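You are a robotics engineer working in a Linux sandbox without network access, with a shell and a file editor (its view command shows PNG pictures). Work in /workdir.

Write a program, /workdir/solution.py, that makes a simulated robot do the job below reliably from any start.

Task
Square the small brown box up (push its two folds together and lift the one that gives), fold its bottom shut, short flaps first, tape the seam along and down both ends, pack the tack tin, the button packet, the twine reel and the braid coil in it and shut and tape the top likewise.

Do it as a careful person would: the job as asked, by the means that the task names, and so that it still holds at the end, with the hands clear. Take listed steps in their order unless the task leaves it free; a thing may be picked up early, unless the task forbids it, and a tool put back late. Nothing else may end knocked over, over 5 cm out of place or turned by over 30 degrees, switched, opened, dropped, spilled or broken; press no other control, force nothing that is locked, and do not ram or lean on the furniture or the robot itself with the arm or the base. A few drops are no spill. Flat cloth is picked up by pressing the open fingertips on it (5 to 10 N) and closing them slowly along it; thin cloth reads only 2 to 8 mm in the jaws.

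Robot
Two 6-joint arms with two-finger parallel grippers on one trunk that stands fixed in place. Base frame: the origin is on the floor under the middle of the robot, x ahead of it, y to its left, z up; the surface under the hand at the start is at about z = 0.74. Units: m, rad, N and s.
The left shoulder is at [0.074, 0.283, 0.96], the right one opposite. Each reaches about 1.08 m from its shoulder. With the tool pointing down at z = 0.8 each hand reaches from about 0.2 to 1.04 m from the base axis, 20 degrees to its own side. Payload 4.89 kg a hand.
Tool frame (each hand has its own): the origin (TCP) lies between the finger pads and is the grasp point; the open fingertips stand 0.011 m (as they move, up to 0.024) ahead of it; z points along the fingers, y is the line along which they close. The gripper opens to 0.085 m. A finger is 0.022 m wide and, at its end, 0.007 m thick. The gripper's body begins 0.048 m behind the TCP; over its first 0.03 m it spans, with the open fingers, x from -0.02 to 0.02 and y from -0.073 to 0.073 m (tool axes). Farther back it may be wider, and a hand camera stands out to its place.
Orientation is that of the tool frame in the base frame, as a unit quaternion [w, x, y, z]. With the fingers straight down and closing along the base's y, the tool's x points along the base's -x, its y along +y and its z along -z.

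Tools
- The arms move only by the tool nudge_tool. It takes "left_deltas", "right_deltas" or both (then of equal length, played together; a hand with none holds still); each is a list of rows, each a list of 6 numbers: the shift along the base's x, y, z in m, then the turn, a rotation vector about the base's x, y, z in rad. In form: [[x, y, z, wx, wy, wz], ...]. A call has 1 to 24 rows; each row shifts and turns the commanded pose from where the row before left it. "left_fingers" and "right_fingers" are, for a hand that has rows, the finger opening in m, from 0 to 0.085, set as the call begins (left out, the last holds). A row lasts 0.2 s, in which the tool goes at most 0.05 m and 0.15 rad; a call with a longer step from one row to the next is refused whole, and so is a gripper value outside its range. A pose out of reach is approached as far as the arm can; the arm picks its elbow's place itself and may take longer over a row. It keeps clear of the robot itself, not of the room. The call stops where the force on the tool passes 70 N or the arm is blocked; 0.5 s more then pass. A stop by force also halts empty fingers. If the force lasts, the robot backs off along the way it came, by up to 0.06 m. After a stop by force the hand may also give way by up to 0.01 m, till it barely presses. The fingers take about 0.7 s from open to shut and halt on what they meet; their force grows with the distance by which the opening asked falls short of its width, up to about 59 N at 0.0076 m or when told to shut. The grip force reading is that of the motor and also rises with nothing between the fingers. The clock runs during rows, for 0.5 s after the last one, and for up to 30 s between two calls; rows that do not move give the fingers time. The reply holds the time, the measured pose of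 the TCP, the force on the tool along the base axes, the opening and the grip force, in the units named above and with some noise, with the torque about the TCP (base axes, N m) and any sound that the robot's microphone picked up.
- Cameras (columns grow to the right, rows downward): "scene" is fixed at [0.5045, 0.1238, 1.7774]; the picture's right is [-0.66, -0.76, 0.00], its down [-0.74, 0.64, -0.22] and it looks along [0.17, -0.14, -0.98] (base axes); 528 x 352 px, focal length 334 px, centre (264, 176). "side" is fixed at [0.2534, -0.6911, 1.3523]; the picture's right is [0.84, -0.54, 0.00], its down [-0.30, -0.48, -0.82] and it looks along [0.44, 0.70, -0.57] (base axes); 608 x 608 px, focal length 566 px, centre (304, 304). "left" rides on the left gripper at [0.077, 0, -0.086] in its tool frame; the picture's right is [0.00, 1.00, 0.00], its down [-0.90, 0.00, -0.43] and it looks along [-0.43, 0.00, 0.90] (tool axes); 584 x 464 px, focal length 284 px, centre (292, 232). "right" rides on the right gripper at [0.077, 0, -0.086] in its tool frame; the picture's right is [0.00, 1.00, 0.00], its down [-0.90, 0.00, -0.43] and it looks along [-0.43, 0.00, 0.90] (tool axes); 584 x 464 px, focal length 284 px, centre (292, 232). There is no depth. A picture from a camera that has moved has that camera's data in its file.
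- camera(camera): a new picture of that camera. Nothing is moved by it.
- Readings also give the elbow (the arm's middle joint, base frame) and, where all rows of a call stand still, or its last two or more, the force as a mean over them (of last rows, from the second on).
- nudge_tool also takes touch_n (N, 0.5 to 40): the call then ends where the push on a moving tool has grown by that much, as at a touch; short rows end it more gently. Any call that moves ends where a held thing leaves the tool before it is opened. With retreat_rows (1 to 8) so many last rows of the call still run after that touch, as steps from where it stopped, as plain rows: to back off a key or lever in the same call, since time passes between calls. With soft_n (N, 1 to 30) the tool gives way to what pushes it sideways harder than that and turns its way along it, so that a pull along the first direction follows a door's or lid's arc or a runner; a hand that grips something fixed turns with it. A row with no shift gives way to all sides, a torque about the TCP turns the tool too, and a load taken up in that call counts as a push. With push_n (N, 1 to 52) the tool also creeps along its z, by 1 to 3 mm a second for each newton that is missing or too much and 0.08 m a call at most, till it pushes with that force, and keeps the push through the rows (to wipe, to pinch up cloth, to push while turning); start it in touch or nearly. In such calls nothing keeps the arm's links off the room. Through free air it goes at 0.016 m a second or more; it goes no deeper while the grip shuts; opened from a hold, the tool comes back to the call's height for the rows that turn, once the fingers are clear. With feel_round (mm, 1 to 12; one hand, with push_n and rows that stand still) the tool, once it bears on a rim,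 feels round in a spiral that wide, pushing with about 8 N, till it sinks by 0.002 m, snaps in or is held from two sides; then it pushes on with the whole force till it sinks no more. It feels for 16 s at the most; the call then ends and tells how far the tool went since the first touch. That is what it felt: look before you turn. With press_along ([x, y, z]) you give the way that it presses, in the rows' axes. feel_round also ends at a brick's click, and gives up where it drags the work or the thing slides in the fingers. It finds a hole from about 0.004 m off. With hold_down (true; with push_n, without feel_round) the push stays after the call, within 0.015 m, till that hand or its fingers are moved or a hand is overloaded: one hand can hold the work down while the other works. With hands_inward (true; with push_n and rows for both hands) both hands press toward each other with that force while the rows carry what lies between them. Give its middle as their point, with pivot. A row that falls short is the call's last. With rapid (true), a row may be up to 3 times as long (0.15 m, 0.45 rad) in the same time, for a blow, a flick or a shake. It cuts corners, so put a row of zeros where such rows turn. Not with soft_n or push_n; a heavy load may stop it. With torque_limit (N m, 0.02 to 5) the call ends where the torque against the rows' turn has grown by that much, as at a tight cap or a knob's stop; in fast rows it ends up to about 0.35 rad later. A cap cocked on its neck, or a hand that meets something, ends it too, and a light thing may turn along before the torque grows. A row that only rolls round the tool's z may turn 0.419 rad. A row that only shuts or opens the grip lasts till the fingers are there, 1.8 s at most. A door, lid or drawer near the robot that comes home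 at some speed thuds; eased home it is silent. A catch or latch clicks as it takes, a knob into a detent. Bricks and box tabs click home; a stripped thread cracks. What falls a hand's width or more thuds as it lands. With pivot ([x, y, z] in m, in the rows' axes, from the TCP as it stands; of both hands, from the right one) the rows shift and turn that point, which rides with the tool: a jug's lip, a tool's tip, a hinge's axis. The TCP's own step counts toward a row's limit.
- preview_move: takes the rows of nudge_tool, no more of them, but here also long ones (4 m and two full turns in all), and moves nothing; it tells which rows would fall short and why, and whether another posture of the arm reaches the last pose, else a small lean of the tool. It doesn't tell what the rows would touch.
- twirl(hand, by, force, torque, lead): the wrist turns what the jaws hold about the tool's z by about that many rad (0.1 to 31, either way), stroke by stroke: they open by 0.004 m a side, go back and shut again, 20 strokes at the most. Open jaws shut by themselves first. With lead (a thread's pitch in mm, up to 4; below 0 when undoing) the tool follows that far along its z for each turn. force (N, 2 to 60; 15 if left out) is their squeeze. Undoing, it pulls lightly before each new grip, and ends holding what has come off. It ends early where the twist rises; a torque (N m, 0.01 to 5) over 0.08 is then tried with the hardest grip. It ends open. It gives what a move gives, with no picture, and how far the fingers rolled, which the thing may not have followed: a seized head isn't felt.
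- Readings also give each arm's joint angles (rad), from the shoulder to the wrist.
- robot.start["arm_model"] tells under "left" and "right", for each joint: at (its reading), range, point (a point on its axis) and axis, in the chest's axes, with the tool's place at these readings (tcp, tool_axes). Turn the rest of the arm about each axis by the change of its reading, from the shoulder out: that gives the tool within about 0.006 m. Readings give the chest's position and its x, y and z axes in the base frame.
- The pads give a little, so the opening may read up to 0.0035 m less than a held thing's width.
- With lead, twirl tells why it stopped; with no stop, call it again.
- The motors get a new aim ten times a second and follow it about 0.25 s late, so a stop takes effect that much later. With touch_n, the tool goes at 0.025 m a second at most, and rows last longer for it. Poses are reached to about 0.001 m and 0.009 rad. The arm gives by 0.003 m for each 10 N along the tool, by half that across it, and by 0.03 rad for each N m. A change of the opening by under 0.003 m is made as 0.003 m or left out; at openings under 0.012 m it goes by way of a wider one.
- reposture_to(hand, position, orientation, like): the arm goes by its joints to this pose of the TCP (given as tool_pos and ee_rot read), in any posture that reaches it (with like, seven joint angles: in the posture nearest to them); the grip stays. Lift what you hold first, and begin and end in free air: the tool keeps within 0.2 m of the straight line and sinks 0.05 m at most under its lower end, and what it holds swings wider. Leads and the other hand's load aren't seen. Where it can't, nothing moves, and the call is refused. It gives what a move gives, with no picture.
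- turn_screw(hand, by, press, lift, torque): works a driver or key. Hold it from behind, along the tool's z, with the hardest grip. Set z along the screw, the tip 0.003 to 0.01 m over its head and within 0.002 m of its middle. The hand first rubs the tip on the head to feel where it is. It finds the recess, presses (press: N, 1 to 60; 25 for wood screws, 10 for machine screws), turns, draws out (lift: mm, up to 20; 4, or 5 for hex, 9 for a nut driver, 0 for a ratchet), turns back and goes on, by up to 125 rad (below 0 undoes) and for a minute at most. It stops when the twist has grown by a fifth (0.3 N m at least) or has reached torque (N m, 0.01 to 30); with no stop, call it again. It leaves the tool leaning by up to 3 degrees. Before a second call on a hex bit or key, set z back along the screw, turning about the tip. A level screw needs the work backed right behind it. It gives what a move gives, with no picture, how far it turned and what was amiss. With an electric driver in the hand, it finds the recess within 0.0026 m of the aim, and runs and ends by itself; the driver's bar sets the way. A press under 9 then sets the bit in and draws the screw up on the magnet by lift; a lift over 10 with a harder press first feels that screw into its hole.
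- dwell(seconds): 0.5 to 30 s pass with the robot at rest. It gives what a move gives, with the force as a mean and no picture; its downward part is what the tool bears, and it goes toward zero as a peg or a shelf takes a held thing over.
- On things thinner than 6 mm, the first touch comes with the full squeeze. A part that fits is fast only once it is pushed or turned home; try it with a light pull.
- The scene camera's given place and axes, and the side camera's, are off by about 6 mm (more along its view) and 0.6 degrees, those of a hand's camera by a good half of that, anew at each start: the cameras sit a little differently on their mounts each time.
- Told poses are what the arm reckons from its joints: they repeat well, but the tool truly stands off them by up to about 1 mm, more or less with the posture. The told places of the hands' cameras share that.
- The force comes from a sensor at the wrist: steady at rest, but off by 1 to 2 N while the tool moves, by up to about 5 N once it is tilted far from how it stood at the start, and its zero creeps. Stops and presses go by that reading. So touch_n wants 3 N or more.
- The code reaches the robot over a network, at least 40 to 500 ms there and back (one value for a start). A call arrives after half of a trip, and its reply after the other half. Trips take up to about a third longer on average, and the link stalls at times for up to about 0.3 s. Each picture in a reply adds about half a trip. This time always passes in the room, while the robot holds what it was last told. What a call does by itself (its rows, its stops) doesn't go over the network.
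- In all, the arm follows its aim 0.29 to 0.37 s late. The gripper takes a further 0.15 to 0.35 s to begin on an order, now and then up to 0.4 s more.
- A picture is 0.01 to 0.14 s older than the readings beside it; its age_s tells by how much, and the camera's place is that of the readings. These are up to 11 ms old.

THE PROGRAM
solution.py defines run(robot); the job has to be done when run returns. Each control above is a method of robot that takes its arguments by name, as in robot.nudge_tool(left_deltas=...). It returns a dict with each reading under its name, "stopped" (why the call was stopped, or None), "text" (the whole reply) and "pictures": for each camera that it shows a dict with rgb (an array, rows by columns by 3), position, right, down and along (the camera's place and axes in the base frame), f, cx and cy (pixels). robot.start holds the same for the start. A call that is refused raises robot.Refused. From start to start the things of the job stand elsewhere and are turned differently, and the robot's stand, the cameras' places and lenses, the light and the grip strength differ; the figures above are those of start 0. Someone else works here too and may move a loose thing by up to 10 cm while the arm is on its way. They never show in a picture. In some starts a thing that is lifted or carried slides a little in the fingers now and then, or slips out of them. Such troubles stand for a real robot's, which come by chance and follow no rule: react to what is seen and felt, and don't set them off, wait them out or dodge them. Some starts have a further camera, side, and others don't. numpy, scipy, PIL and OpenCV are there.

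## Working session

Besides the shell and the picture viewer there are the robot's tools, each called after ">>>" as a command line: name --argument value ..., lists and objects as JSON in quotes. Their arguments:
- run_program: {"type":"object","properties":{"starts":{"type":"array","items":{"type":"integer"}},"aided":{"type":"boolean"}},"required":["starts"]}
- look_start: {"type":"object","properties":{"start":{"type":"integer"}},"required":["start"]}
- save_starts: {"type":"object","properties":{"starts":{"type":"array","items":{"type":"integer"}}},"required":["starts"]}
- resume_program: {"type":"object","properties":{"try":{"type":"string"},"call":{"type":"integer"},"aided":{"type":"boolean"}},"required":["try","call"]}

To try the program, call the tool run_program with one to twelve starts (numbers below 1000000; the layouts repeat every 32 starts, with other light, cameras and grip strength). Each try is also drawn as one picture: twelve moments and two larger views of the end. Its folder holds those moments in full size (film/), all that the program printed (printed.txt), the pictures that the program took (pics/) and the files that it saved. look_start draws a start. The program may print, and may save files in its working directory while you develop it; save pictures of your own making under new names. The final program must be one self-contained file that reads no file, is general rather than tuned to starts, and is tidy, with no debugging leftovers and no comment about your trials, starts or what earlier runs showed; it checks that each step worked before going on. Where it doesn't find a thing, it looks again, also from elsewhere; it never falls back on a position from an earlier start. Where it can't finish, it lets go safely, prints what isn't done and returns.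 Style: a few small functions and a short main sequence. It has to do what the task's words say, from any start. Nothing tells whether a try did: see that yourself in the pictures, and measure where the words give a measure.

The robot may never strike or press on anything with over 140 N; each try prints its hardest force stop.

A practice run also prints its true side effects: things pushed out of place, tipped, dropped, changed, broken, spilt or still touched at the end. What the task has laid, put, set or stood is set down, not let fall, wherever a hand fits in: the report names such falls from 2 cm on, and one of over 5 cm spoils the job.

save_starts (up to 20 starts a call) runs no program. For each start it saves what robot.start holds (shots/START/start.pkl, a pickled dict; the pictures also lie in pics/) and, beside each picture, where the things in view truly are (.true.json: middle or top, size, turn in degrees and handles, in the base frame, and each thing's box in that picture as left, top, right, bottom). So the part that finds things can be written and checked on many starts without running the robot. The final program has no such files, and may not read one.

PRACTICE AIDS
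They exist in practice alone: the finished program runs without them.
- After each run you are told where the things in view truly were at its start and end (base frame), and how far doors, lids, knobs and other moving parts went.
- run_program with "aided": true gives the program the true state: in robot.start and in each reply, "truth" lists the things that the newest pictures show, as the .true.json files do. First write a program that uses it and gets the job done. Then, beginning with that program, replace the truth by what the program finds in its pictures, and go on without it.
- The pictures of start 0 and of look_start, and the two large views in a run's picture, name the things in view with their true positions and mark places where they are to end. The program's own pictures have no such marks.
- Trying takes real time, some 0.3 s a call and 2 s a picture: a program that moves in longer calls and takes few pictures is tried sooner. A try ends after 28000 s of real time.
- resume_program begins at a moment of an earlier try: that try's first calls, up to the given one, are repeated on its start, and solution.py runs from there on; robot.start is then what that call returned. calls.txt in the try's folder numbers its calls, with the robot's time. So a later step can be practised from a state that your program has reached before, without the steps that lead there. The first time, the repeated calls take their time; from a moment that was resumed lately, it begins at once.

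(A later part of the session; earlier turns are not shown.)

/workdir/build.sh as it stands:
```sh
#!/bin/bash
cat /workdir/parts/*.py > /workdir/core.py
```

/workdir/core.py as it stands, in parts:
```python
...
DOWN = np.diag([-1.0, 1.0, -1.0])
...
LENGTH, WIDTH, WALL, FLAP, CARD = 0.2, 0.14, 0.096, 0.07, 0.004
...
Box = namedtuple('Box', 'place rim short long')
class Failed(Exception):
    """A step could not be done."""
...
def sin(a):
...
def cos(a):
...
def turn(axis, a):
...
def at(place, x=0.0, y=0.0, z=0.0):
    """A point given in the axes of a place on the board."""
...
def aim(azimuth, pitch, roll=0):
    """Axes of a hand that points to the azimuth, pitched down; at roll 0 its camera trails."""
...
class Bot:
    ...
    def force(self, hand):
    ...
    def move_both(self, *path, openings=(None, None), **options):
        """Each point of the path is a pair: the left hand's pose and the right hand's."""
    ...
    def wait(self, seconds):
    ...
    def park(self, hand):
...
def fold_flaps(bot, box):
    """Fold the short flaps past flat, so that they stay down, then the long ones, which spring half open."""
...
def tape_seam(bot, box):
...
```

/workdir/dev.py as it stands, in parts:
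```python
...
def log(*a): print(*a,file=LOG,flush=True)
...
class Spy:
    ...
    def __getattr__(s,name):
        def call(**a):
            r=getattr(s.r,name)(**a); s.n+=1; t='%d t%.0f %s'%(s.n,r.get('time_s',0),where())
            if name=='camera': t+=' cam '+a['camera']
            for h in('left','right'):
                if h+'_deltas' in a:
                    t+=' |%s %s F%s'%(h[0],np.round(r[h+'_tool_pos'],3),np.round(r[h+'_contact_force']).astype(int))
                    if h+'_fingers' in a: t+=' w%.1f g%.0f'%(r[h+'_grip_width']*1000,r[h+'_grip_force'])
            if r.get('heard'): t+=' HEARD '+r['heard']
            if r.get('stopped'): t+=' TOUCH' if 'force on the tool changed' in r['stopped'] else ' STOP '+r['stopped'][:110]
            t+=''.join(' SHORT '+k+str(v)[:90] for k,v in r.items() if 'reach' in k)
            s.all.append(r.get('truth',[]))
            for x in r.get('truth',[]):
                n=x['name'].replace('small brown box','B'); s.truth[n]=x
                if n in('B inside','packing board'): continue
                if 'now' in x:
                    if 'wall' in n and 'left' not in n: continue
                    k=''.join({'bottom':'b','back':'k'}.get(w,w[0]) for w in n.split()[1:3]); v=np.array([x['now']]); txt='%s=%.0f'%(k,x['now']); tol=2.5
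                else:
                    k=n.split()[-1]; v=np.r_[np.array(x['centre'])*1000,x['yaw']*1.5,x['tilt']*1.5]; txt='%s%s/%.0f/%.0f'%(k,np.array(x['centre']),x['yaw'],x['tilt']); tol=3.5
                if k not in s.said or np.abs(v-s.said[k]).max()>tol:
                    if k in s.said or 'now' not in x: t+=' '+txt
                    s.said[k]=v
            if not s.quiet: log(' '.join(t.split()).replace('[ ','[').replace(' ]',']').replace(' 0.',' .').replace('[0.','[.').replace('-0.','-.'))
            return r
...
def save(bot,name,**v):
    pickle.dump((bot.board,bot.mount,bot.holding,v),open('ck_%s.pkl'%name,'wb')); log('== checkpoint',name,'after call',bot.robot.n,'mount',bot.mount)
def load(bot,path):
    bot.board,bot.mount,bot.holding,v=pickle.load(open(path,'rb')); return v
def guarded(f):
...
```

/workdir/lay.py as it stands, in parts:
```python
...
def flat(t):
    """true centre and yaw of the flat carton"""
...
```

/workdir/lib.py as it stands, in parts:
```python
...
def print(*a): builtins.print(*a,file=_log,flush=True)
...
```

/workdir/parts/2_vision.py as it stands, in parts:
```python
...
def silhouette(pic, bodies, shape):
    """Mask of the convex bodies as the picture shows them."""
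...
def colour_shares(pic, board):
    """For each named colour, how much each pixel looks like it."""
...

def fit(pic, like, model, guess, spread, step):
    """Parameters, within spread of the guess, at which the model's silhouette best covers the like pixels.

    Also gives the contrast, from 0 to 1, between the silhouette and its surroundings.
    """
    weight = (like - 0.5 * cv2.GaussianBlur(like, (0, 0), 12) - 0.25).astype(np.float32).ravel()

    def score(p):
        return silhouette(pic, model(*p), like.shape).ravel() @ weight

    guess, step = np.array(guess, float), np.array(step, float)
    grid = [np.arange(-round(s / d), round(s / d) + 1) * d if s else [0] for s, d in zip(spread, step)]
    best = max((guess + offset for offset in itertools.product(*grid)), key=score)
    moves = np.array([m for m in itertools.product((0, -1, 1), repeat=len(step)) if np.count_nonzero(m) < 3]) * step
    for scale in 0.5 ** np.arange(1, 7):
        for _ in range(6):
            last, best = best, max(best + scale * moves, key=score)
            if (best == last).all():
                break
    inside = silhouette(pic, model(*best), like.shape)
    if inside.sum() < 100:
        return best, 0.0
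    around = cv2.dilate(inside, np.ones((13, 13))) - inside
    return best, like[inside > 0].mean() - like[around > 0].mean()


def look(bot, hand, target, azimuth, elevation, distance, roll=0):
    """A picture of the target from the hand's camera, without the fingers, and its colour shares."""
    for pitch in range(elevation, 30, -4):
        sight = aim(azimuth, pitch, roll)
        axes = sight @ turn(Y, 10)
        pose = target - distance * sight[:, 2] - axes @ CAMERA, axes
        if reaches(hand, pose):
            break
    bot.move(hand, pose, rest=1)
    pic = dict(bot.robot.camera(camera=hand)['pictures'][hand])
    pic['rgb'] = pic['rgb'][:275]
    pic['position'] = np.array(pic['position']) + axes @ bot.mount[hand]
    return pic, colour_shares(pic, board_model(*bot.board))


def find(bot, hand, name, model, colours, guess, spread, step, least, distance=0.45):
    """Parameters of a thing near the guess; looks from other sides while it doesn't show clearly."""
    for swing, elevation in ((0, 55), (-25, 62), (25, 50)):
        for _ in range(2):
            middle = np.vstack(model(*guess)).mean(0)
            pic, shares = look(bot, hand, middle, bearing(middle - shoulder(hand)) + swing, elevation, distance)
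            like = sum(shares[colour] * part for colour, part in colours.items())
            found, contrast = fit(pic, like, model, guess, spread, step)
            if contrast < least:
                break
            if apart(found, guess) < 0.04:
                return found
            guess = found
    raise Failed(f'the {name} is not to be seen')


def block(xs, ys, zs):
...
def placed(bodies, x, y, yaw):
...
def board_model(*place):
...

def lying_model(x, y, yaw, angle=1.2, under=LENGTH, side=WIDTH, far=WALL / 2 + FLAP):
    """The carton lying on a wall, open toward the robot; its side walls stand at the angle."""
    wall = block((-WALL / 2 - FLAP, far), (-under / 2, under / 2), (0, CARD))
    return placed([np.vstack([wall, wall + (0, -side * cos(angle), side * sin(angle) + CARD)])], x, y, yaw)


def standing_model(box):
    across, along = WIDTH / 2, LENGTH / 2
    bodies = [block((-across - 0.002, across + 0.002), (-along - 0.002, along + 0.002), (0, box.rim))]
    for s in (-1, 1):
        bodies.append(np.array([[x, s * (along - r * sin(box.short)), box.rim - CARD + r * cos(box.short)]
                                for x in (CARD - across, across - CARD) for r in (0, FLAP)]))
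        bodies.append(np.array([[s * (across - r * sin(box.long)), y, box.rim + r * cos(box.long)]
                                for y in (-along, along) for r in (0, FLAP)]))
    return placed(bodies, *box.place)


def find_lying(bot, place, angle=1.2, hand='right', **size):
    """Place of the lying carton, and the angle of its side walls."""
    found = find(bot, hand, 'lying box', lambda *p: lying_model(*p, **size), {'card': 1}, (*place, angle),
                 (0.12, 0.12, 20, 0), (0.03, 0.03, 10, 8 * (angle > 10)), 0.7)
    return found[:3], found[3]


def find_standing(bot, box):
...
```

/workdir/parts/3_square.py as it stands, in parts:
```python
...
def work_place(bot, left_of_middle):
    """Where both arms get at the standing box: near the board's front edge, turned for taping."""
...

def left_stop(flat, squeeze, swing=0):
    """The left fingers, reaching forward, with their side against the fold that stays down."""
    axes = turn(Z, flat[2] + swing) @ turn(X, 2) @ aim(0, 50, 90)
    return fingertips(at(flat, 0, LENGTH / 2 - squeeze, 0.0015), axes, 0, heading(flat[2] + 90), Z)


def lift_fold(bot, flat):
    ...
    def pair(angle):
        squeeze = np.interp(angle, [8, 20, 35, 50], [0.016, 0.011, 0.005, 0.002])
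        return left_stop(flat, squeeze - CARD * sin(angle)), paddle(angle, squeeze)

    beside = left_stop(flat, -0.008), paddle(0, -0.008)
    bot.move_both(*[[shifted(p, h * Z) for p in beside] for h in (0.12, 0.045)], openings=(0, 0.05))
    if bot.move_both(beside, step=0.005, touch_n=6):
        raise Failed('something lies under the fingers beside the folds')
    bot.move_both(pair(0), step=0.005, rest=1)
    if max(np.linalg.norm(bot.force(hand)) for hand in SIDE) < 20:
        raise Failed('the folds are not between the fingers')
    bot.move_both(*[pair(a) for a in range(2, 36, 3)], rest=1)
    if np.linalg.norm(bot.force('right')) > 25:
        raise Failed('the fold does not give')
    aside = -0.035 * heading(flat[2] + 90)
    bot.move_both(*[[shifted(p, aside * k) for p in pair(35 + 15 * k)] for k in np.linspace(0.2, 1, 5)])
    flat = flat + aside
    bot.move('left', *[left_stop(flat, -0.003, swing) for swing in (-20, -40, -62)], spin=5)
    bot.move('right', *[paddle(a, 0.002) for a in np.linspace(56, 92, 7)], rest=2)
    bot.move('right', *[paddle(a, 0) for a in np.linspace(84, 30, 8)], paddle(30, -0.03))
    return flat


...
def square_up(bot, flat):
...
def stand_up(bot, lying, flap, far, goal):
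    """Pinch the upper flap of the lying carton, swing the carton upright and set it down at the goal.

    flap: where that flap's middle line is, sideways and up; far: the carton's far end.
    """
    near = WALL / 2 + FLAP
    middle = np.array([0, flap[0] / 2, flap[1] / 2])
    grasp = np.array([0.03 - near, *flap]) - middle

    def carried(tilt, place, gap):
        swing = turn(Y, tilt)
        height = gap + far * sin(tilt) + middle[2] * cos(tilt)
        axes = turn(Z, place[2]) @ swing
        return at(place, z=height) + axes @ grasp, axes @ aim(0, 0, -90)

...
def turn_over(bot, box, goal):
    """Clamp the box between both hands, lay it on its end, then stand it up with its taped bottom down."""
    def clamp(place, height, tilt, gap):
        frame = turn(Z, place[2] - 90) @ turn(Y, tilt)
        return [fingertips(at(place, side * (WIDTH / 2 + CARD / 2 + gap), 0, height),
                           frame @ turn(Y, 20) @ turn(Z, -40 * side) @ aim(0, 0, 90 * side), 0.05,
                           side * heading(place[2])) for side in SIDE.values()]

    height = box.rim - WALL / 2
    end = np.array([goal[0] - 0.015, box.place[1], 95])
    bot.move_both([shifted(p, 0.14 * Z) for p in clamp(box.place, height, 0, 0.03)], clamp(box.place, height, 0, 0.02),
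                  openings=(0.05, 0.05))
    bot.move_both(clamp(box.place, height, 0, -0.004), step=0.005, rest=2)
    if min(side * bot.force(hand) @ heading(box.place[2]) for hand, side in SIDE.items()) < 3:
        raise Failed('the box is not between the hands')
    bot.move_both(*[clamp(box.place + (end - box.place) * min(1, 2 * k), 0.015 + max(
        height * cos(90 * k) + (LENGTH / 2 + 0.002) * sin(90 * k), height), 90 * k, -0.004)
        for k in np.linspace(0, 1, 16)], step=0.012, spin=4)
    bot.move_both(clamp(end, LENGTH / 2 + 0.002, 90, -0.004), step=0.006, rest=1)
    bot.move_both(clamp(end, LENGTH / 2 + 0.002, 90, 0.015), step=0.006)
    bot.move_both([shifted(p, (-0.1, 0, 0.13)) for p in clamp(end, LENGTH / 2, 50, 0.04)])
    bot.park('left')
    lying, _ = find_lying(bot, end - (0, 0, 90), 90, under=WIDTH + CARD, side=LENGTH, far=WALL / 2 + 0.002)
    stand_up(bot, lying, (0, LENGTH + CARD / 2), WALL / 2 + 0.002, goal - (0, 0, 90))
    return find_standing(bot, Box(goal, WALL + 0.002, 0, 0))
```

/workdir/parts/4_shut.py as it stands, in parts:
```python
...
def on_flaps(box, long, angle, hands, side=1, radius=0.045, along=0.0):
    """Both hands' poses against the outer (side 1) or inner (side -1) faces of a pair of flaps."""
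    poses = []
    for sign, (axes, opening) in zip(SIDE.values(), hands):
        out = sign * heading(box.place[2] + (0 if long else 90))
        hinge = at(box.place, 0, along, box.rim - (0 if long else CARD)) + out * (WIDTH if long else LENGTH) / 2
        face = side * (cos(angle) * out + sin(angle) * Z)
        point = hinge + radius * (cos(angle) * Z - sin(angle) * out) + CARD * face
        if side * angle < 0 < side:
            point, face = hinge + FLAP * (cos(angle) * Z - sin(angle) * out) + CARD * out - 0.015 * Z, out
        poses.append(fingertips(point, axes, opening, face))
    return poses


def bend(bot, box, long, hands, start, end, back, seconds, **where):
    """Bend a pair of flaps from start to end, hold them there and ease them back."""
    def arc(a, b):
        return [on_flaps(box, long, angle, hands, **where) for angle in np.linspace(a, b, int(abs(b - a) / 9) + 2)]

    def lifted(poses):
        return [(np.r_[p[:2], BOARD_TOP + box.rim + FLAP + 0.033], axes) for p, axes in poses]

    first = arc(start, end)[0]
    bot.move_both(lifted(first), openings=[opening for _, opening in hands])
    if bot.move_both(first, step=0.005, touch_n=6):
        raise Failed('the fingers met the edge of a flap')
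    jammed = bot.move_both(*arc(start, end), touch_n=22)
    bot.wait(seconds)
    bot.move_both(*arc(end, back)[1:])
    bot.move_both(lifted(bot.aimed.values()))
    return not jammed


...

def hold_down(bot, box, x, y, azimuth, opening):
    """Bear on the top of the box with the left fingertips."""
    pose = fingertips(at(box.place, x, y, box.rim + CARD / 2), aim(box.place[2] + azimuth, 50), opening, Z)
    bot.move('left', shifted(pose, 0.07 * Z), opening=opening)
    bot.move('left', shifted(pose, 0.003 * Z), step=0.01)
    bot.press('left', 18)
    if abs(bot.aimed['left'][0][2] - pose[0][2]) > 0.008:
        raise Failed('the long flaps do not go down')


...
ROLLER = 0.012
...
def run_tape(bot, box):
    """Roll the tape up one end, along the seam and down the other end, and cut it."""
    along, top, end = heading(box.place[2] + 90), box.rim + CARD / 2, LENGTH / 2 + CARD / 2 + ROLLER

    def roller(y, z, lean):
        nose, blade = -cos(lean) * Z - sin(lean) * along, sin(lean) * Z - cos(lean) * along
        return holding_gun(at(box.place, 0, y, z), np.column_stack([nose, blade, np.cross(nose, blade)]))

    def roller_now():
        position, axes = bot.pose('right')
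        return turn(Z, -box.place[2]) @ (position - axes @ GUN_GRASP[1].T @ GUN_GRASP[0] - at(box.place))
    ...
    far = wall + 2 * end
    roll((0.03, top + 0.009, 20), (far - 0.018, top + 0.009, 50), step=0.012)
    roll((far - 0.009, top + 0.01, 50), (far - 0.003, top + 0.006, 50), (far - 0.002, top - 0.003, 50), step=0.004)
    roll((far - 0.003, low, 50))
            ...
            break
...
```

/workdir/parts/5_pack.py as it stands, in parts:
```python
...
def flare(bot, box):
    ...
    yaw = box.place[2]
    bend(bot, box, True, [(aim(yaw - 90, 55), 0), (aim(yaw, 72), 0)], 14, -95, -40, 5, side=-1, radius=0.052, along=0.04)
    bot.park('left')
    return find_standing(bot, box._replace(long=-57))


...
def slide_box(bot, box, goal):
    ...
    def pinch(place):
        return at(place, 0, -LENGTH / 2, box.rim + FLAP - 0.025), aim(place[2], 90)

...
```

>>> resume_program --try "029_start5" --call 22 --aided true

```text
start 5: the program ran to its end; ended at 281 s after 140 calls; force stops 0; side effects: parcel board is still touched; picture: runs/031_start5/film.png
truly, at the start (base frame, m): small brown box middle [0.725, -0.21, 0.748], turned -90.0 degrees; tack tin middle [0.617, 0.068, 0.761], turned 115.0 degrees; small brown box inside top [0.683, -0.21, 0.819], turned -90.0 degrees; button packet middle [0.72, 0.11, 0.761], turned -90.0 degrees; twine reel middle [0.845, 0.021, 0.765], turned 82.0 degrees; braid coil middle [0.867, 0.107, 0.758], turned -62.0 degrees; small brown box back wall middle [0.725, -0.35, 0.757], turned to 178.0 degrees (shut 90.0, open 0.0); small brown box back bottom flap middle [0.641, -0.35, 0.757], turned to 0.0 degrees (shut 90.0, open 0.0); small brown box back top flap middle [0.809, -0.35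, 0.757], turned to 0.0 degrees (shut 90.0, open 0.0); packing board middle [0.73, -0.28, 0.743], turned -90.0 degrees; red tape gun middle [0.728, -0.605, 0.775], turned 0.0 degrees; small brown box front bottom flap middle [0.641, -0.21, 0.748], turned to 0.0 degrees (shut 90.0, open 0.0); small brown box left wall middle [0.725, -0.18, 0.754], turned to 2.0 degrees (shut 90.0, open 0.0); small brown box left bottom flap middle [0.645, -0.18, 0.754], turned to 0.0 degrees (shut 90.0, open 0.0); small brown box front top flap middle [0.809, -0.21, 0.748], turned to 0.0 degrees (shut 90.0, open 0.0); small brown box left top flap middle [0.805, -0.18, 0.754], turned to 0.0 degrees (shut 90.0, open 0.0)
truly, at the end (base frame, m): tack tin middle [0.618, 0.068, 0.761], turned 115.0 degrees; small brown box inside top [0.733, -0.234, 0.819], turned -90.0 degrees; button packet middle [0.721, 0.11, 0.761], turned -90.0 degrees; twine reel middle [0.846, 0.021, 0.765], turned 82.0 degrees; braid coil middle [0.868, 0.107, 0.758], turned -62.0 degrees; small brown box right wall middle [0.775, -0.404, 0.75], turned to 2.0 degrees (shut 90.0, open 0.0); small brown box left wall middle [0.775, -0.204, 0.754], turned to 2.0 degrees (shut 90.0, open 0.0); small brown box left bottom flap middle [0.695, -0.204, 0.754], turned to 0.0 degrees (shut 90.0, open 0.0); small brown box back wall middle [0.775, -0.374, 0.757], turned to 178.0 degrees (shut 90.0, open 0.0); red tape gun middle [0.729, -0.605, 0.775], turned 0.0 degrees; small brown box right top flap middle [0.854, -0.404, 0.75], turned to -0.0 degrees (shut 90.0, open 0.0); small brown box right bottom flap middle [0.695, -0.404, 0.75], turned to -0.0 degrees (shut 90.0, open 0.0); small brown box left top flap middle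 [0.855, -0.204, 0.754], turned to 0.0 degrees (shut 90.0, open 0.0); small brown box front bottom flap middle [0.691, -0.234, 0.748], turned to 0.1 degrees (shut 90.0, open 0.0); small brown box back top flap middle [0.858, -0.374, 0.757], turned to 0.0 degrees (shut 90.0, open 0.0); small brown box back bottom flap middle [0.691, -0.374, 0.757], turned to 0.0 degrees (shut 90.0, open 0.0)
truly, parts that move: small brown box back wall turns from 90 (shut) to 0 (open) degrees: 178 at the start, 171.7 to 178 on the way, 178 at the end; small brown box back bottom flap turns from 90 (shut) to 0 (open) degrees: 0 at the start, 0 to 0 on the way, 0 at the end; small brown box back top flap turns from 90 (shut) to 0 (open) degrees: 0 at the start, 0 to 0 on the way, 0 at the end; small brown box front bottom flap turns from 90 (shut) to 0 (open) degrees: 0 at the start, 0 to 0.1 on the way, 0.1 at the end; small brown box left wall turns from 90 (shut) to 0 (open) degrees: 2 at the start, 2 to 8.3 on the way, 2 at the end; small brown box left bottom flap turns from 90 (shut) to 0 (open) degrees: 0 at the start, 0 to 0 on the way, 0 at the end; small brown box front top flap turns from 90 (shut) to 0 (open) degrees: 0 at the start, 0 to 0 on the way, 0 at the end; small brown box left top flap turns from 90 (shut) to 0 (open) degrees: 0 at the start, 0 to 0 on the way, 0 at the end
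```

```bash
cd /workdir && cat runs/031*/log.txt | cut -c1-200
```

```text
touch pitch 90 6:-0.1(-0.8) 1:0.1(-0.6) 0:2.5(0.2) -1:4.5(1.2) -2:6.3(2.2) -3:8.0(3.2) -4:10.0(4.2) 6:0.3(-0.6)
touch pitch 70 6:-0.4(-0.9) 1:-0.1(-1.0) 0:0.2(-0.7) -1:2.5(0.3) -2:4.1(1.3) -3:5.5(2.3) -4:7.4(3.3) 6:-0.6(-0.8)
touch pitch 50 6:-1.3(-1.1) 1:-0.5(-1.2) 0:-0.7(-1.3) -1:2.0(-0.4) -2:4.1(0.6) -3:5.7(1.5) -4:7.4(2.5) 6:-1.4(-0.9)
right 1:0.4(0.1) 0:2.3(0.1) -1:3.5(1.1) -2:5.3(2.0) -3:7.4(2.9) -4:9.3(3.9) 6:-0.4(-0.4)
(2, 0.0005, -10, 50) | L[22  0] R[-21   0] 2.0>2.0 | L[39  3] R[-39   3] 2.3>7.8 [0.766, -0.215, 0.754]
(0, 0.0005, -10, 50) | L[23  2] R[-24   0] 2.0>2.0 | L[41  2] R[-38   2] 2.5>8.0 [0.766, -0.214, 0.754]
(-2, 0.0005, -10, 50) | L[21  2] R[-21   0] 2.0>2.0 | L[40  4] R[-38   2] 2.1>7.6 [0.767, -0.213, 0.754]
(-6, 0.0005, -10, 50) | L[21  0] R[-21   0] 2.0>2.0 | L[39  4] R[-40   2] 2.0>2.0 [0.768, -0.212, 0.754]
(2, -0.0005, -10, 50) | L[23  2] R[-23   0] 2.0>2.0 | L[40  4] R[-39   4] 2.5>8.3 [0.769, -0.211, 0.754]
(0, -0.0005, -10, 50) | L[22  2] R[-22   0] 2.0>2.0 | L[40  5] R[-40   4] 2.6>8.2 [0.77, -0.21, 0.754]
(-2, -0.0005, -10, 50) | L[21  2] R[-21   1] 2.0>2.0 | L[38  5] R[-38   3] 2.6>8.2 [0.771, -0.209, 0.754]
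(-6, -0.0005, -10, 50) | L[22  1] R[-22   1] 2.0>2.0 | L[39  4] R[-39   4] 2.3>8.0 [0.771, -0.208, 0.754]
(2, -0.002, -10, 50) | L[22  6] R[-20   0] 2.0>2.0 | L[40  7] R[-37   3] 2.5>8.0 [0.772, -0.207, 0.754]
(0, -0.002, -10, 50) | L[21  6] R[-21   1] 2.0>2.0 | L[39  8] R[-36   3] 2.6>7.9 [0.774, -0.206, 0.754]
(-2, -0.002, -10, 50) | L[20  6] R[-21   1] 2.0>2.0 | L[38  7] R[-36   3] 2.3>7.7 [0.775, -0.205, 0.754]
(-6, -0.002, -10, 50) | L[20  6] R[-18   0] 2.0>2.0 | L[37  7] R[-35   3] 2.1>7.6 [0.775, -0.204, 0.754]
```

```bash
cd /workdir
python3 - <<'E'
p='parts/3_square.py'; s=open(p).read()
s=s.replace('''def left_stop(flat, squeeze, swing=0):''','''def left_stop(flat, squeeze, gap=0.001, swing=0):''')
s=s.replace("turn(Z, flat[2] + swing) @ turn(X, 2) @ aim(0, 50, 90)","aim(flat[2] + swing, 50, 90)")
s=s.replace("LENGTH / 2 - squeeze, 0.0015), axes","LENGTH / 2 - squeeze, gap), axes")
s=s.replace("[0.016, 0.011, 0.005, 0.002])\n        return left_stop(flat, squeeze - CARD * sin(angle)), paddle","[0.018, 0.011, 0.005, 0.002])\n        gap = np.interp(angle, [20, 35], [-0.0012, 0.001])\n        return left_stop(flat, squeeze - CARD * sin(angle), gap), paddle")
s=s.replace("    bot.move_both(pair(0), step=0.005, rest=1)\n","    bot.move_both((left_stop(flat, -0.007, -0.0012), beside[1]), pair(0), step=0.005, rest=1)\n")
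s=s.replace("bot.force('right')) > 25","bot.force('right')) > 18")
s=s.replace("left_stop(flat, -0.003, swing)","left_stop(flat, -0.003, swing=swing)")
open(p,'w').write(s)
E
./build.sh; cat > solution.py <<'E'
import sys; sys.path.insert(0,'/workdir')
from dev import *
@guarded
def run(bot):
    load(bot,'/workdir/runs/029_start5/ck_survey.pkl'); flat=np.array([0.7684,-0.2438,-0.15])
    lying, angle = square_up(bot, flat); save(bot,'square',lying=lying,angle=angle)
    stand_up(bot, lying, (-WIDTH * cos(angle), WIDTH * sin(angle) + CARD / 2), WALL / 2 + FLAP, work_place(bot, 0.05))
    box = find_standing(bot, Box(work_place(bot, 0.05), WALL + FLAP + 0.001, 0, 0)); save(bot,'stand',box=box)
    box = fold_flaps(bot, box); save(bot,'fold',box=box)
    box = tape_seam(bot, box); save(bot,'tape',box=box)
E
cat > L.sh <<'E'
#!/bin/bash
# L.sh [from-line] [to-line] [run]: log of the last run
d=$(ls -d /workdir/runs/${3:-}* | tail -1); sed -n "${1:-1},${2:-999}p" $d/log.txt | cut -c1-${W:-210}
E
chmod +x L.sh
```

```text
(no output)
```

>>> resume_program --try "029_start5" --call 22 --aided true

```text
start 5: the program ran to its end; ended at 179 s after 43 calls; force stops 1, the hardest at 85 N; side effects: trim carton front bottom is still touched; trim carton back bottom is still touched; picture: runs/032_start5/film.png
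truly, at the start (base frame, m): small brown box middle [0.725, -0.21, 0.748], turned -90.0 degrees; tack tin middle [0.617, 0.068, 0.761], turned 115.0 degrees; small brown box inside top [0.683, -0.21, 0.819], turned -90.0 degrees; button packet middle [0.72, 0.11, 0.761], turned -90.0 degrees; twine reel middle [0.845, 0.021, 0.765], turned 82.0 degrees; braid coil middle [0.867, 0.107, 0.758], turned -62.0 degrees; small brown box back wall middle [0.725, -0.35, 0.757], turned to 178.0 degrees (shut 90.0, open 0.0); small brown box back bottom flap middle [0.641, -0.35, 0.757], turned to 0.0 degrees (shut 90.0, open 0.0); small brown box back top flap middle [0.809, -0.35, 0.757], turned to 0.0 degrees (shut 90.0, open 0.0); packing board middle [0.73, -0.28, 0.743], turned -90.0 degrees; red tape gun middle [0.728, -0.605, 0.775], turned 0.0 degrees; small brown box front bottom flap middle [0.641, -0.21, 0.748], turned to 0.0 degrees (shut 90.0, open 0.0); small brown box left wall middle [0.725, -0.18, 0.754], turned to 2.0 degrees (shut 90.0, open 0.0); small brown box left bottom flap middle [0.645, -0.18, 0.754], turned to 0.0 degrees (shut 90.0, open 0.0); small brown box front top flap middle [0.809, -0.21, 0.748], turned to 0.0 degrees (shut 90.0, open 0.0); small brown box left top flap middle [0.805, -0.18, 0.754], turned to 0.0 degrees (shut 90.0, open 0.0)
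truly, at the end (base frame, m): small brown box middle [0.635, -0.287, 0.865], turned -30.0 degrees; tack tin middle [0.617, 0.068, 0.761], turned 115.0 degrees; small brown box inside top [0.67, -0.225, 0.907], turned -30.0 degrees; button packet middle [0.72, 0.11, 0.761], turned -90.0 degrees; twine reel middle [0.845, 0.021, 0.765], turned 82.0 degrees; braid coil middle [0.867, 0.107, 0.758], turned -62.0 degrees; small brown box front bottom flap middle [0.64, -0.278, 0.947], turned to 17.9 degrees (shut 90.0, open 0.0); small brown box back bottom flap middle [0.701, -0.17, 0.948], turned to 14.3 degrees (shut 90.0, open 0.0); small brown box left bottom flap middle [0.612, -0.191, 0.916], turned to 79.1 degrees (shut 90.0, open 0.0); small brown box back wall middle [0.705, -0.162, 0.865], turned to 89.7 degrees (shut 90.0, open 0.0); small brown box left wall middle [0.581, -0.174, 0.865], turned to 90.2 degrees (shut 90.0, open 0.0); small brown box right bottom flap middle [0.727, -0.258, 0.905], turned to 97.1 degrees (shut 90.0, open 0.0); small brown box front top flap middle [0.634, -0.288, 0.781], turned to -1.2 degrees (shut 90.0, open 0.0); small brown box back top flap middle [0.704, -0.163, 0.781], turned to 2.1 degrees (shut 90.0, open 0.0); small brown box left top flap middle [0.581, -0.174, 0.785], turned to 0.0 degrees (shut 90.0, open 0.0); packing board middle [0.73, -0.28, 0.743], turned -90.0 degrees
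truly, parts that move: small brown box back wall turns from 90 (shut) to 0 (open) degrees: 178 at the start, 45 to 178 on the way, 89.7 at the end; small brown box back bottom flap turns from 90 (shut) to 0 (open) degrees: 0 at the start, -1.8 to 14.3 on the way, 14.3 at the end; small brown box back top flap turns from 90 (shut) to 0 (open) degrees: 0 at the start, 0 to 2.2 on the way, 2.1 at the end; small brown box front bottom flap turns from 90 (shut) to 0 (open) degrees: 0 at the start, 0 to 17.9 on the way, 17.9 at the end; small brown box left wall turns from 90 (shut) to 0 (open) degrees: 2 at the start, 2 to 135 on the way, 90.2 at the end; small brown box left bottom flap turns from 90 (shut) to 0 (open) degrees: 0 at the start, 0 to 130.4 on the way, 79.1 at the end; small brown box front top flap turns from 90 (shut) to 0 (open) degrees: 0 at the start, -1.3 to 1.3 on the way, -1.2 at the end; small brown box left top flap turns from 90 (shut) to 0 (open) degrees: 0 at the start, 0 to 0 on the way, 0 at the end
EXC Failed('stopped in row 3 (right hand): the force on the tool passed its limit at 85 N (the readings are from after the stop); the commanded pose is now the measured one')
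```

```bash
cd /workdir && ./L.sh
```

```text
1 t48 lift_fold:431 |l [.753 -.125 .814] F[0 -1 -1] w0.0 g37 |r [.768 -.499 .815] F[0 0 1] w50.4 g0 tin[.617 .068 .761]/115/0 packet[.72 .11 .761]/-90/0 reel[.845 .021 .765]/82/0 coil[.867 .107 .758]/-62/0 gun[
2 t51 lift_fold:432 |l [.753 -.125 .77] F[0 -1 0] |r [.767 -.498 .77] F[-1 -1 0]
3 t53 lift_fold:434 |l [.756 -.133 .767] F[-4 49 6] |r [.767 -.491 .772] F[-1 -51 2]
4 t56 lift_fold:437 |l [.754 -.133 .767] F[1 8 -2] |r [.768 -.467 .851] F[0 -8 3] lw=38
5 t58 lift_fold:441 |l [.753 -.166 .768] F[0 3 -3] |r [.768 -.481 .876] F[0 -3 1] lw=50
6 t62 lift_fold:443 |l [.761 -.152 .769] F[1 0 -1]
7 t64 lift_fold:444 |r [.767 -.387 .906] F[0 -2 0] lw=93
8 t67 lift_fold:445 |r [.767 -.541 .839] F[-1 0 0] lw=38
9 t71 break_creases:459 |r [.767 -.476 .837] F[0 0 0] w85.2 g0
10 t74 break_creases:460 |r [.768 -.344 .901] F[0 -2 0] lw=91
11 t75 break_creases:461 |r [.767 -.35 .887] F[-1 -2 0] lw=88
12 t78 break_creases:462 |r [.768 -.35 .883] F[-1 -2 8]
13 t80 break_creases:466 |l [.66 -.027 .988] F[1 -1 -2]
14 t84 break_creases:468 |r [.767 -.261 .844] F[0 -2 3] lw=135
15 t90 break_creases:469
16 t93 break_creases:470 |r [.717 -.391 .996] F[1 0 -1] lw=91
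17 t98 break_creases:472 |l [.519 .44 1.109] F[0 0 0]
18 t100 find:290 |r [.619 -.295 1.138] F[0 0 -2] coupler[.506 .682 .762]/-82/90
19 t0 find:290 cam right
   FIT1 [0.7678, -0.2616, -0.3062, 91.375] q=0.83
== checkpoint square after call 19 mount {'left': array([0.001, 0.005, 0.   ]), 'right': array([ 0.005, -0.   ,  0.001])}
20 t104 stand_up:502 |r [.62 -.257 .893] F[-2 0 -2] w45.2 g0
21 t108 stand_up:503 |r [.678 -.257 .882] F[-2 1 -2]
22 t110 stand_up:506 |r [.706 -.257 .916] F[-2 0 -3] w3.6 g42
23 t115 stand_up:511 |r [.75 -.257 .959] F[0 0 -1]
24 t118 stand_up:513 |r [.713 -.171 .961] F[1 -1 -2] lw=88
25 t120 stand_up:515 |r [.713 -.17 .944] F[0 -1 1] TOUCH
26 t122 stand_up:516 |r [.713 -.17 .944] F[0 -1 0] w30.0 g0
27 t124 stand_up:517 |r [.712 -.171 .999] F[0 -1 -1]
28 t128 find:290 |r [.534 -.279 1.23] F[0 0 -1]
29 t0 find:290 cam right B[.636 -.291 .865]/-30/90
   FIT2 [0.6781, -0.2288, 58.75] q=0.80
== checkpoint stand after call 29 mount {'left': array([0.001, 0.005, 0.   ]), 'right': array([ 0.005, -0.   ,  0.001])}
30 t133 bend:572 |l [.56 -.158 1.014] F[0 -1 -1] w24.0 g0 |r [.787 -.295 1.015] F[0 0 0] w24.0 g0
31 t135 bend:573 |l [.56 -.158 .983] F[0 0 -1] |r [.787 -.295 .985] F[0 0 0]
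32 t142 bend:575 |l [.617 -.192 .902] F[1 -1 2] |r [.731 -.261 .903] F[-2 1 3] B[.626 -.285 .865]/-29/90 lb=129 rb=161
33 t151 bend:576
34 t153 bend:577 |l [.619 -.193 .949] F[0 -1 -1] |r [.728 -.26 .955] F[-1 -1 0] lb=78 rb=97
35 t154 bend:578 |l [.619 -.193 1.015] F[0 -1 -2] |r [.728 -.26 1.015] F[1 0 0]
36 t158 fold_flaps:586 |l [.519 .441 1.108] F[0 0 0]
37 t163 find:290 |r [.534 -.274 1.219] F[0 0 -2]
38 t0 find:290 cam right
   FIT3 [0.6702, -0.225, 60.1562] q=0.86
39 t168 bend:572 |l [.662 -.107 1.014] F[1 -1 -2] w0.0 g38 |r [.571 -.299 1.016] F[-1 0 -1] w24.0 g0
40 t170 bend:573 |l [.661 -.107 .981] F[0 -1 -1] |r [.571 -.299 .985] F[1 0 -1]
41 t173 bend:575 |l [.649 -.128 .976] F[3 4 -2] |r [.588 -.273 .979] F[-2 -4 -1] TOUCH B[.632 -.288 .866]/-30/90 fb=15 kb=13
42 t178 bend:576
43 t179 bend:577 |l [.649 -.128 .976] F[1 7 2] |r [.592 -.272 .978] F[-5 -7 5] STOP stopped in row 3 (right hand): the force on the tool passed its limit at 85 N (the readings are from after the fb=18
EXC Failed('stopped in row 3 (right hand): the force on the tool passed its limit at 85 N (the readings are from after the stop); the commanded pose is now the measured one')
```

```bash
cd /workdir && python3 mont.py v/a.png 2 1 runs/032_start5/fit0[123].jpg runs/029_start5/fit07.jpg
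```

```text
(no output)
```

View /workdir/v/a.png

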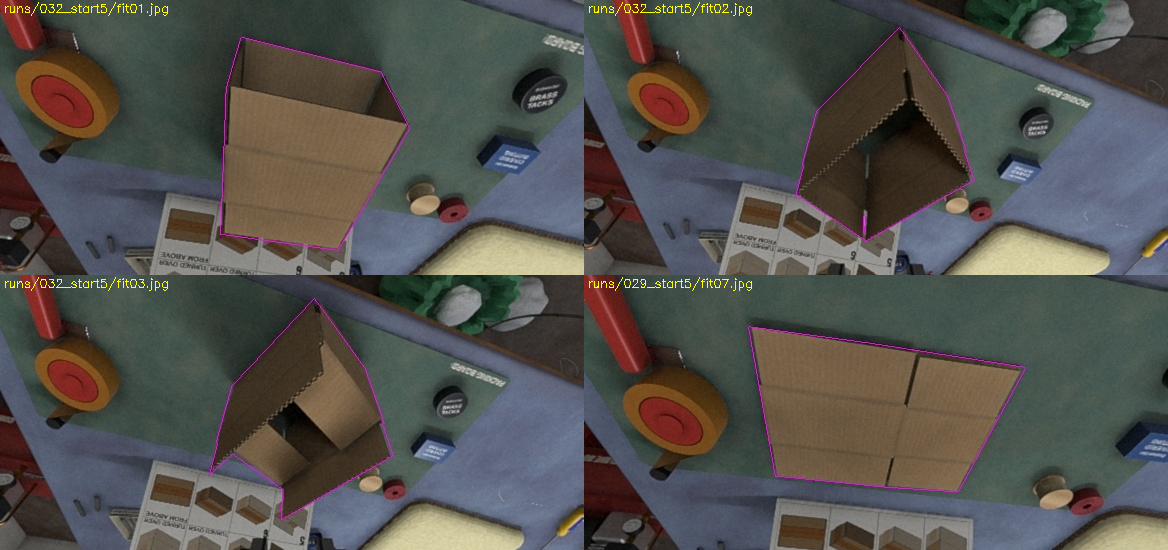

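```bash
cd /workdir
python3 - <<'E'
p='parts/2_vision.py'; s=open(p).read()
a=s.index("def lying_model"); b=s.index("def find_lying")
s=s[:a]+'''def lying_model(x, y, yaw, angle=1.2, under=LENGTH, side=WIDTH, far=WALL / 2 + FLAP):
    """The carton lying on a wall, open toward the robot; its side walls stand at the angle."""
    half = under / 2 + CARD * sin(angle) / 2
    wall = block((-WALL / 2 - FLAP, far), (-half, half), (0, CARD))
    return placed([np.vstack([wall, wall + (0, -side * cos(angle), side * sin(angle) + CARD)])], x, y, yaw)


def standing_model(box):
    across, along = WIDTH / 2 + CARD, LENGTH / 2 + CARD
    bodies = [np.vstack([block((-x, x), (-y, y), (0, box.rim)) for x, y in ((across, LENGTH / 2), (WIDTH / 2, along))])]
    for s in (-1, 1):
        short = block((CARD / 2 - WIDTH / 2, WIDTH / 2 - CARD / 2), (-CARD / 2, CARD / 2), (0, FLAP))
        long = block((-CARD / 2, CARD / 2), (-LENGTH / 2, LENGTH / 2), (0, FLAP))
        bodies.append(short @ turn(X, -s * box.short) + (0, s * (along - CARD / 2), box.rim - CARD))
        bodies.append(long @ turn(Y, s * box.long) + (s * (across - CARD / 2), 0, box.rim))
    return placed(bodies, *box.place)


'''+s[b:]
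open(p,'w').write(s)
E
./build.sh; ls runs/032_start5/pics | grep png | tr '\n' ' '; python3 - <<'E'
import sys,time,pickle; sys.path.insert(0,'/workdir')
from core import *; import pic,glob
np.set_printoptions(precision=4,suppress=True)
T=pickle.load(open('runs/032_start5/truths.pkl','rb'))
def cen(k):
    d={}
    for t in T[:k]:
        for x in t: d[x['name']]=x
    x=d['small brown box inside']; return x['centre'],x['yaw']
F=sorted(glob.glob('runs/032_start5/pics/0*_right.png'))[-2:]
for f,k,sh_ in zip(F,(29,38),(0,88)):
    p=pic.load(f[:-4]); sh=colour_shares(p,board_model(.73,-.28,0))
    ax=np.column_stack([p['right'],p['down'],p['along']])
    R=ax@np.array([[0,1,0],[-.9,0,-.43],[-.43,0,.9]])
    print(f,cen(k),p['f'],p['cx'],p['cy'])
    for m in ((0,0,0),(0.005,0,0.001)):
        q=dict(p); q['position']=p['position']+R@m
        print(m,fit(q,sh['card'],lambda *a:standing_model(Box(a,.167,sh_,0)),(.67,-.225,60),(0,0,0),(.01,.01,4)),
          fit(q,sh['card'],lambda *a:[b+a[3]*p['along'] for b in standing_model(Box(a[:3],.167,sh_,0))],(.67,-.225,60,0),(0,0,0,0),(.01,.01,4,.01)))
E
```

```text
030_right.png 057_right.png 071_right.png 083_right.png Traceback (most recent call last):
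  File "<stdin>", line 15, in <module>
  File "<stdin>", line 9, in cen
KeyError: 'centre'
```

```bash
cd /workdir && cat > /tmp/t1.py <<'E'
import sys,time,pickle; sys.path.insert(0,'/workdir')
from core import *; import pic,glob
np.set_printoptions(precision=4,suppress=True)
T=pickle.load(open('runs/032_start5/truths.pkl','rb'))
def cen(k):
    d={}
    for t in T[:k]:
        for x in t: d[x['name']]=x
    x=d['small brown box inside']; return x
F=sorted(glob.glob('runs/032_start5/pics/0*_right.png'))[-2:]
for f,k,sh_ in zip(F,(29,38),(0,88)):
    p=pic.load(f[:-4]); sh=colour_shares(p,board_model(.73,-.28,0))
    ax=np.column_stack([p['right'],p['down'],p['along']])
    R=ax@np.array([[0,1,0],[-.9,0,-.43],[-.43,0,.9]])
    print(f,cen(k),p['f'],p['cx'],p['cy'])
    for m in ((0,0,0),(0.005,0,0.001)):
        q=dict(p); q['position']=p['position']+R@m
        print(m,fit(q,sh['card'],lambda *a:standing_model(Box(a,.167,sh_,0)),(.67,-.225,60),(0,0,0),(.01,.01,4)),
          fit(q,sh['card'],lambda *a:[b+a[3]*p['along'] for b in standing_model(Box(a[:3],.167,sh_,0))],(.67,-.225,60,0),(0,0,0,0),(.01,.01,4,.01)))
E
python3 /tmp/t1.py
```

```text
runs/032_start5/pics/071_right.png {'name': 'small brown box inside', 'top': [0.672, -0.229, 0.907], 'size': [0.188, 0.128], 'yaw': -30.0} 283.5 292.0 232.0
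(0, 0, 0) (array([ 0.685 , -0.2256, 59.    ]), np.float32(0.7811418)) (array([ 0.6738, -0.2298, 59.4375,  0.0236]), np.float32(0.77893716))
(0.005, 0, 0.001) (array([ 0.6795, -0.2267, 59.375 ]), np.float32(0.77669746)) (array([ 0.6663, -0.2319, 59.75  ,  0.0287]), np.float32(0.7797924))
runs/032_start5/pics/083_right.png {'name': 'small brown box inside', 'top': [0.664, -0.225, 0.907], 'size': [0.188, 0.128], 'yaw': -29.0} 283.5 292.0 232.0
(0, 0, 0) (array([ 0.6758, -0.2222, 60.1875]), np.float32(0.85506636)) (array([ 0.665 , -0.2236, 59.5   ,  0.0189]), np.float32(0.8677023))
(0.005, 0, 0.001) (array([ 0.6725, -0.2244, 59.25  ]), np.float32(0.840496)) (array([ 0.6575, -0.2263, 59.5   ,  0.0253]), np.float32(0.85911435))
```

```bash
cd /workdir && python3 - <<'E'
p='parts/2_vision.py'; s=open(p).read()
a=s.index("def fit(pic"); b=s.index("def look(")
s=s[:a]+'''def middle_of(bodies):
    return (np.vstack(bodies).min(0) + np.vstack(bodies).max(0)) / 2


def fit(pic, like, model, guess, spread, step):
    """Parameters, within spread of the guess, at which the model's silhouette best covers the like pixels.

    The model may swell or shrink a little.  Also gives its contrast with its surroundings, from 0 to 1.
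    """
    weight = (like - 0.5 * cv2.GaussianBlur(like, (0, 0), 12) - 0.25).astype(np.float32).ravel()

    def mask(p):
        bodies = model(*p[:-1])
        middle, swell = middle_of(bodies), np.clip(p[-1], -0.07, 0.05)
        return silhouette(pic, [body + swell * (body - middle) for body in bodies], like.shape)

    def score(p):
        return mask(p).ravel() @ weight

    grid = [np.arange(-round(s / d), round(s / d) + 1) * d if s else [0] for s, d in zip(spread, step)]
    best = max((np.r_[np.add(guess, offset), 0] for offset in itertools.product(*grid)), key=score)
    moves = [m * np.r_[step, 0.05] for m in itertools.product((0, -1, 1), repeat=len(best)) if np.count_nonzero(m) < 3]
    for scale in 0.5 ** np.arange(1, 7):
        for _ in range(6):
            last, best = best, max(best + scale * np.array(moves), key=score)
            if (best == last).all():
                break
    inside = mask(best)
    if inside.sum() < 100:
        return best[:-1], 0.0
    around = cv2.dilate(inside, np.ones((13, 13))) - inside
    return best[:-1], like[inside > 0].mean() - like[around > 0].mean()


'''+s[b:]
s=s.replace("middle = np.vstack(model(*guess)).mean(0)","middle = middle_of(model(*guess))")
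open(p,'w').write(s)
E
./build.sh; sed -i 's/^          fit(q.*$/          )/' /tmp/t1.py; time python3 /tmp/t1.py
```

```text
runs/032_start5/pics/071_right.png {'name': 'small brown box inside', 'top': [0.672, -0.229, 0.907], 'size': [0.188, 0.128], 'yaw': -30.0} 283.5 292.0 232.0
(0, 0, 0) (array([ 0.6827, -0.227 , 59.3125]), np.float32(0.7875272))
(0.005, 0, 0.001) (array([ 0.6769, -0.2292, 59.8125]), np.float32(0.78265214))
runs/032_start5/pics/083_right.png {'name': 'small brown box inside', 'top': [0.664, -0.225, 0.907], 'size': [0.188, 0.128], 'yaw': -29.0} 283.5 292.0 232.0
(0, 0, 0) (array([ 0.6728, -0.2217, 58.625 ]), np.float32(0.8580185))
(0.005, 0, 0.001) (array([ 0.6675, -0.2241, 59.75  ]), np.float32(0.8633322))
real	0m1.236s
user	0m1.221s
sys	0m0.135s
```

```bash
cd /workdir && cat > /tmp/t2.py <<'E'
import sys,time,pickle; sys.path.insert(0,'/workdir')
from core import *; import pic,glob
np.set_printoptions(precision=4,suppress=True)
F=[f for f in sorted(glob.glob('runs/029_start5/pics/0*t.png')) if '000' not in f]
for f in F:
    p=pic.load(f[:-4]); sh=colour_shares(p,board_model(.73,-.28,0))
    print(f,fit(p,sh['card'],lying_model,(.725,-.21,0),(.03,.03,0),(.015,.015,4)))
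    if f==F[1]:
        m=silhouette(p,lying_model(*fit(p,sh['card'],lying_model,(.725,-.21,0),(.03,.03,0),(.015,.015,4))[0]),p['rgb'].shape[:2])
        im=np.hstack([p['rgb'][:,:,::-1],np.dstack([sh['card']*255,m*255,sh['card']*255]).astype(np.uint8)]); cv2.imwrite('v/a.png',im)
E
python3 /tmp/t2.py
```

```text
runs/029_start5/pics/004_right.png (array([ 0.732 , -0.2072, -0.4375]), np.float32(0.9391465))
runs/029_start5/pics/007_right.png (array([ 0.7283, -0.2137, -0.5   ]), np.float32(0.9339973))
runs/029_start5/pics/010_right.png (array([ 0.7259, -0.2053, -0.5   ]), np.float32(0.9338902))
runs/029_start5/pics/012_right.png (array([ 0.7309, -0.2091, -0.5   ]), np.float32(0.95198596))
runs/029_start5/pics/016_left.png (array([ 0.7245, -0.2128,  0.    ]), np.float32(0.93863523))
runs/029_start5/pics/028_right.png (array([ 0.7728, -0.2437, -0.25  ]), np.float32(0.94223034))
```

View /workdir/v/a.png

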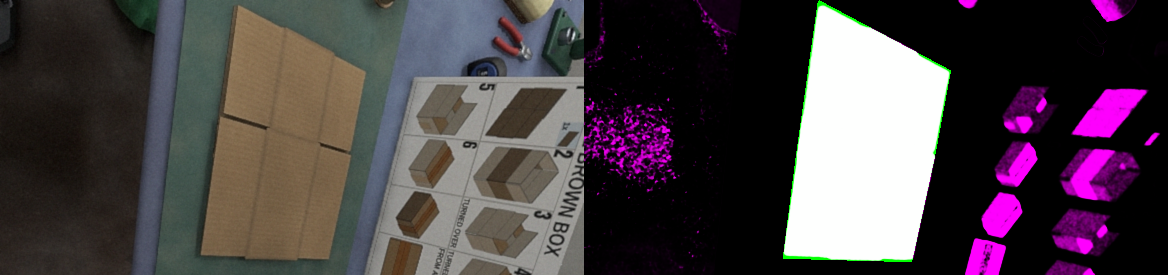

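```bash
cd /workdir && python3 - <<'E'
p='parts/4_shut.py'; s=open(p).read()
s=s.replace("+ out * (WIDTH if long else LENGTH) / 2","+ out * (CARD + (WIDTH if long else LENGTH)) / 2")
s=s.replace("sin(angle) * out) + CARD * face","sin(angle) * out) + CARD / 2 * face")
s=s.replace("sin(angle) * out) + CARD * out - 0.015","sin(angle) * out) + CARD / 2 * out - 0.015")
a=s.index("    first = arc(start, end)[0]"); b=s.index("def hold_down")
s=s[:a]+'''    path = arc(start, end)
    bot.move_both(lifted(path[0]), openings=[opening for _, opening in hands])
    if bot.move_both(path[0], step=0.005, touch_n=6):
        raise Failed('the fingers met the edge of a flap')
    jammed = bot.move_both(*path, touch_n=22)
    if jammed:
        bot.move_both(*path[np.argmin([np.linalg.norm(left[0] - bot.aimed['left'][0]) for left, _ in path]) - 1::-1])
    else:
        bot.wait(seconds)
        bot.move_both(*arc(end, back)[1:])
    bot.move_both(lifted(bot.aimed.values()))
    bot.park('left')
    return not jammed


def fold_flaps(bot, box):
    """Fold the short flaps past flat, so that they stay down, then the long ones, which spring half open."""
    for start, end, back, seconds, rests in ((-12, 90, 40, 0.5, 45), (30, 147, 70, 8, 88)):
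        yaw = box.place[2]
        bend(bot, box, False, [(aim(yaw - 90, 68), 0.024), (aim(yaw + 90, 96), 0.024)], start, end, back, seconds)
        box = find_standing(bot, box._replace(short=rests))
    yaw = box.place[2]
    if not bend(bot, box, True, [(aim(yaw - 90, 50), 0), (aim(yaw, 55), 0.024)], box.long - 14, 95, 42, 5, along=0.05):
        raise Failed('the long flaps jam')
    return find_standing(bot, box._replace(long=50))


'''+s[b:]
s=s.replace("LENGTH / 2 + CARD / 2 + ROLLER","LENGTH / 2 + CARD + ROLLER")
s=s.replace("far - 0.018","far - 0.022").replace("far - 0.009","far - 0.013").replace("far - 0.003","far - 0.007").replace("far - 0.002","far - 0.006")
open(p,'w').write(s)
p='parts/5_pack.py'; s=open(p).read()
s=s.replace("along=0.04)\n    bot.park('left')\n","along=0.04)\n")
s=s.replace("at(place, 0, -LENGTH / 2, box.rim","at(place, 0, -(LENGTH + CARD) / 2, box.rim")
open(p,'w').write(s)
p='parts/3_square.py'; s=open(p).read()
s=s.replace("middle = np.array([0, flap[0] / 2, flap[1] / 2])","middle = np.array([0, flap[0] / 2, flap[1] / 2 + CARD / 4])")
s=s.replace("side * (WIDTH / 2 + CARD / 2 + gap)","side * (WIDTH / 2 + CARD + gap)")
s=s.replace("(LENGTH / 2 + 0.002)","(LENGTH / 2 + CARD)").replace("clamp(end, LENGTH / 2 + 0.002","clamp(end, LENGTH / 2 + CARD")
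s=s.replace("under=WIDTH + CARD, side=LENGTH","under=WIDTH, side=LENGTH").replace("(0, LENGTH + CARD / 2)","(0, LENGTH + 1.5 * CARD)")
open(p,'w').write(s)
p='parts/6_main.py'; s=open(p).read()
s=s.replace("WIDTH * sin(angle) + CARD / 2","WIDTH * sin(angle) + 1.5 * CARD")
open(p,'w').write(s)
s=open('dev.py').read()
s=s.replace("                if n in('B inside','packing board'): continue\n","                if n=='B inside': x=dict(centre=x['top'],yaw=x['yaw']+90,tilt=0); n='in'\n                if n not in('in','tack tin','button packet','twine reel','braid coil','red tape gun') and not n.startswith('B '): continue\n")
s=s.replace("if k in s.said or 'now' not in x: t+=' '+txt","if k in s.said or (k=='in'): t+=' '+txt")
open('dev.py','w').write(s)
E
./build.sh; cat > solution.py <<'E'
import sys; sys.path.insert(0,'/workdir')
from dev import *
@guarded
def run(bot):
    box=load(bot,'/workdir/runs/032_start5/ck_stand.pkl')['box']; bot.mount['right']+=(0.001,0,0)
    box=find_standing(bot,box)
    box = fold_flaps(bot, box); save(bot,'fold',box=box)
    box = tape_seam(bot, box); save(bot,'tape',box=box)
    box = turn_over(bot, box, work_place(bot, -0.03)); save(bot,'over',box=box)
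E
grep -n camera runs/032_start5/calls.txt | cut -c1-80; tail -2 runs/032_start5/calls.txt | cut -c1-100
```

```text
1:1 0.1 s camera
4:4 4.7 s camera
6:6 8.5 s camera
8:8 14.4 s camera
10:10 18.4 s camera
13:13 24.8 s camera
22:22 43.2 s camera
41:41 99.7 s camera
51:51 128.2 s camera
60:60 163.2 s camera
64 178.2 s dwell
65 179.4 s nudge_tool
```

```bash
cd /workdir && python3 - <<'E'
s=open('dev.py').read()
s=s.replace("pickle.dump((bot.board,bot.mount,bot.holding,v)","v['n']=bot.robot.n; pickle.dump((bot.board,bot.mount,bot.holding,v)")
s=s.replace("pickle.load(open(path,'rb')); return v","pickle.load(open(path,'rb')); bot.robot.n=v.get('n',0); return v")
s=s.replace(",'mount',bot.mount)",")")
open('dev.py','w').write(s)
E
sed -i "s/bot.mount\['right'\]+=(0.001,0,0)/bot.mount['right']+=(0.001,0,0); bot.robot.n=51/" solution.py
```

```text
(no output)
```

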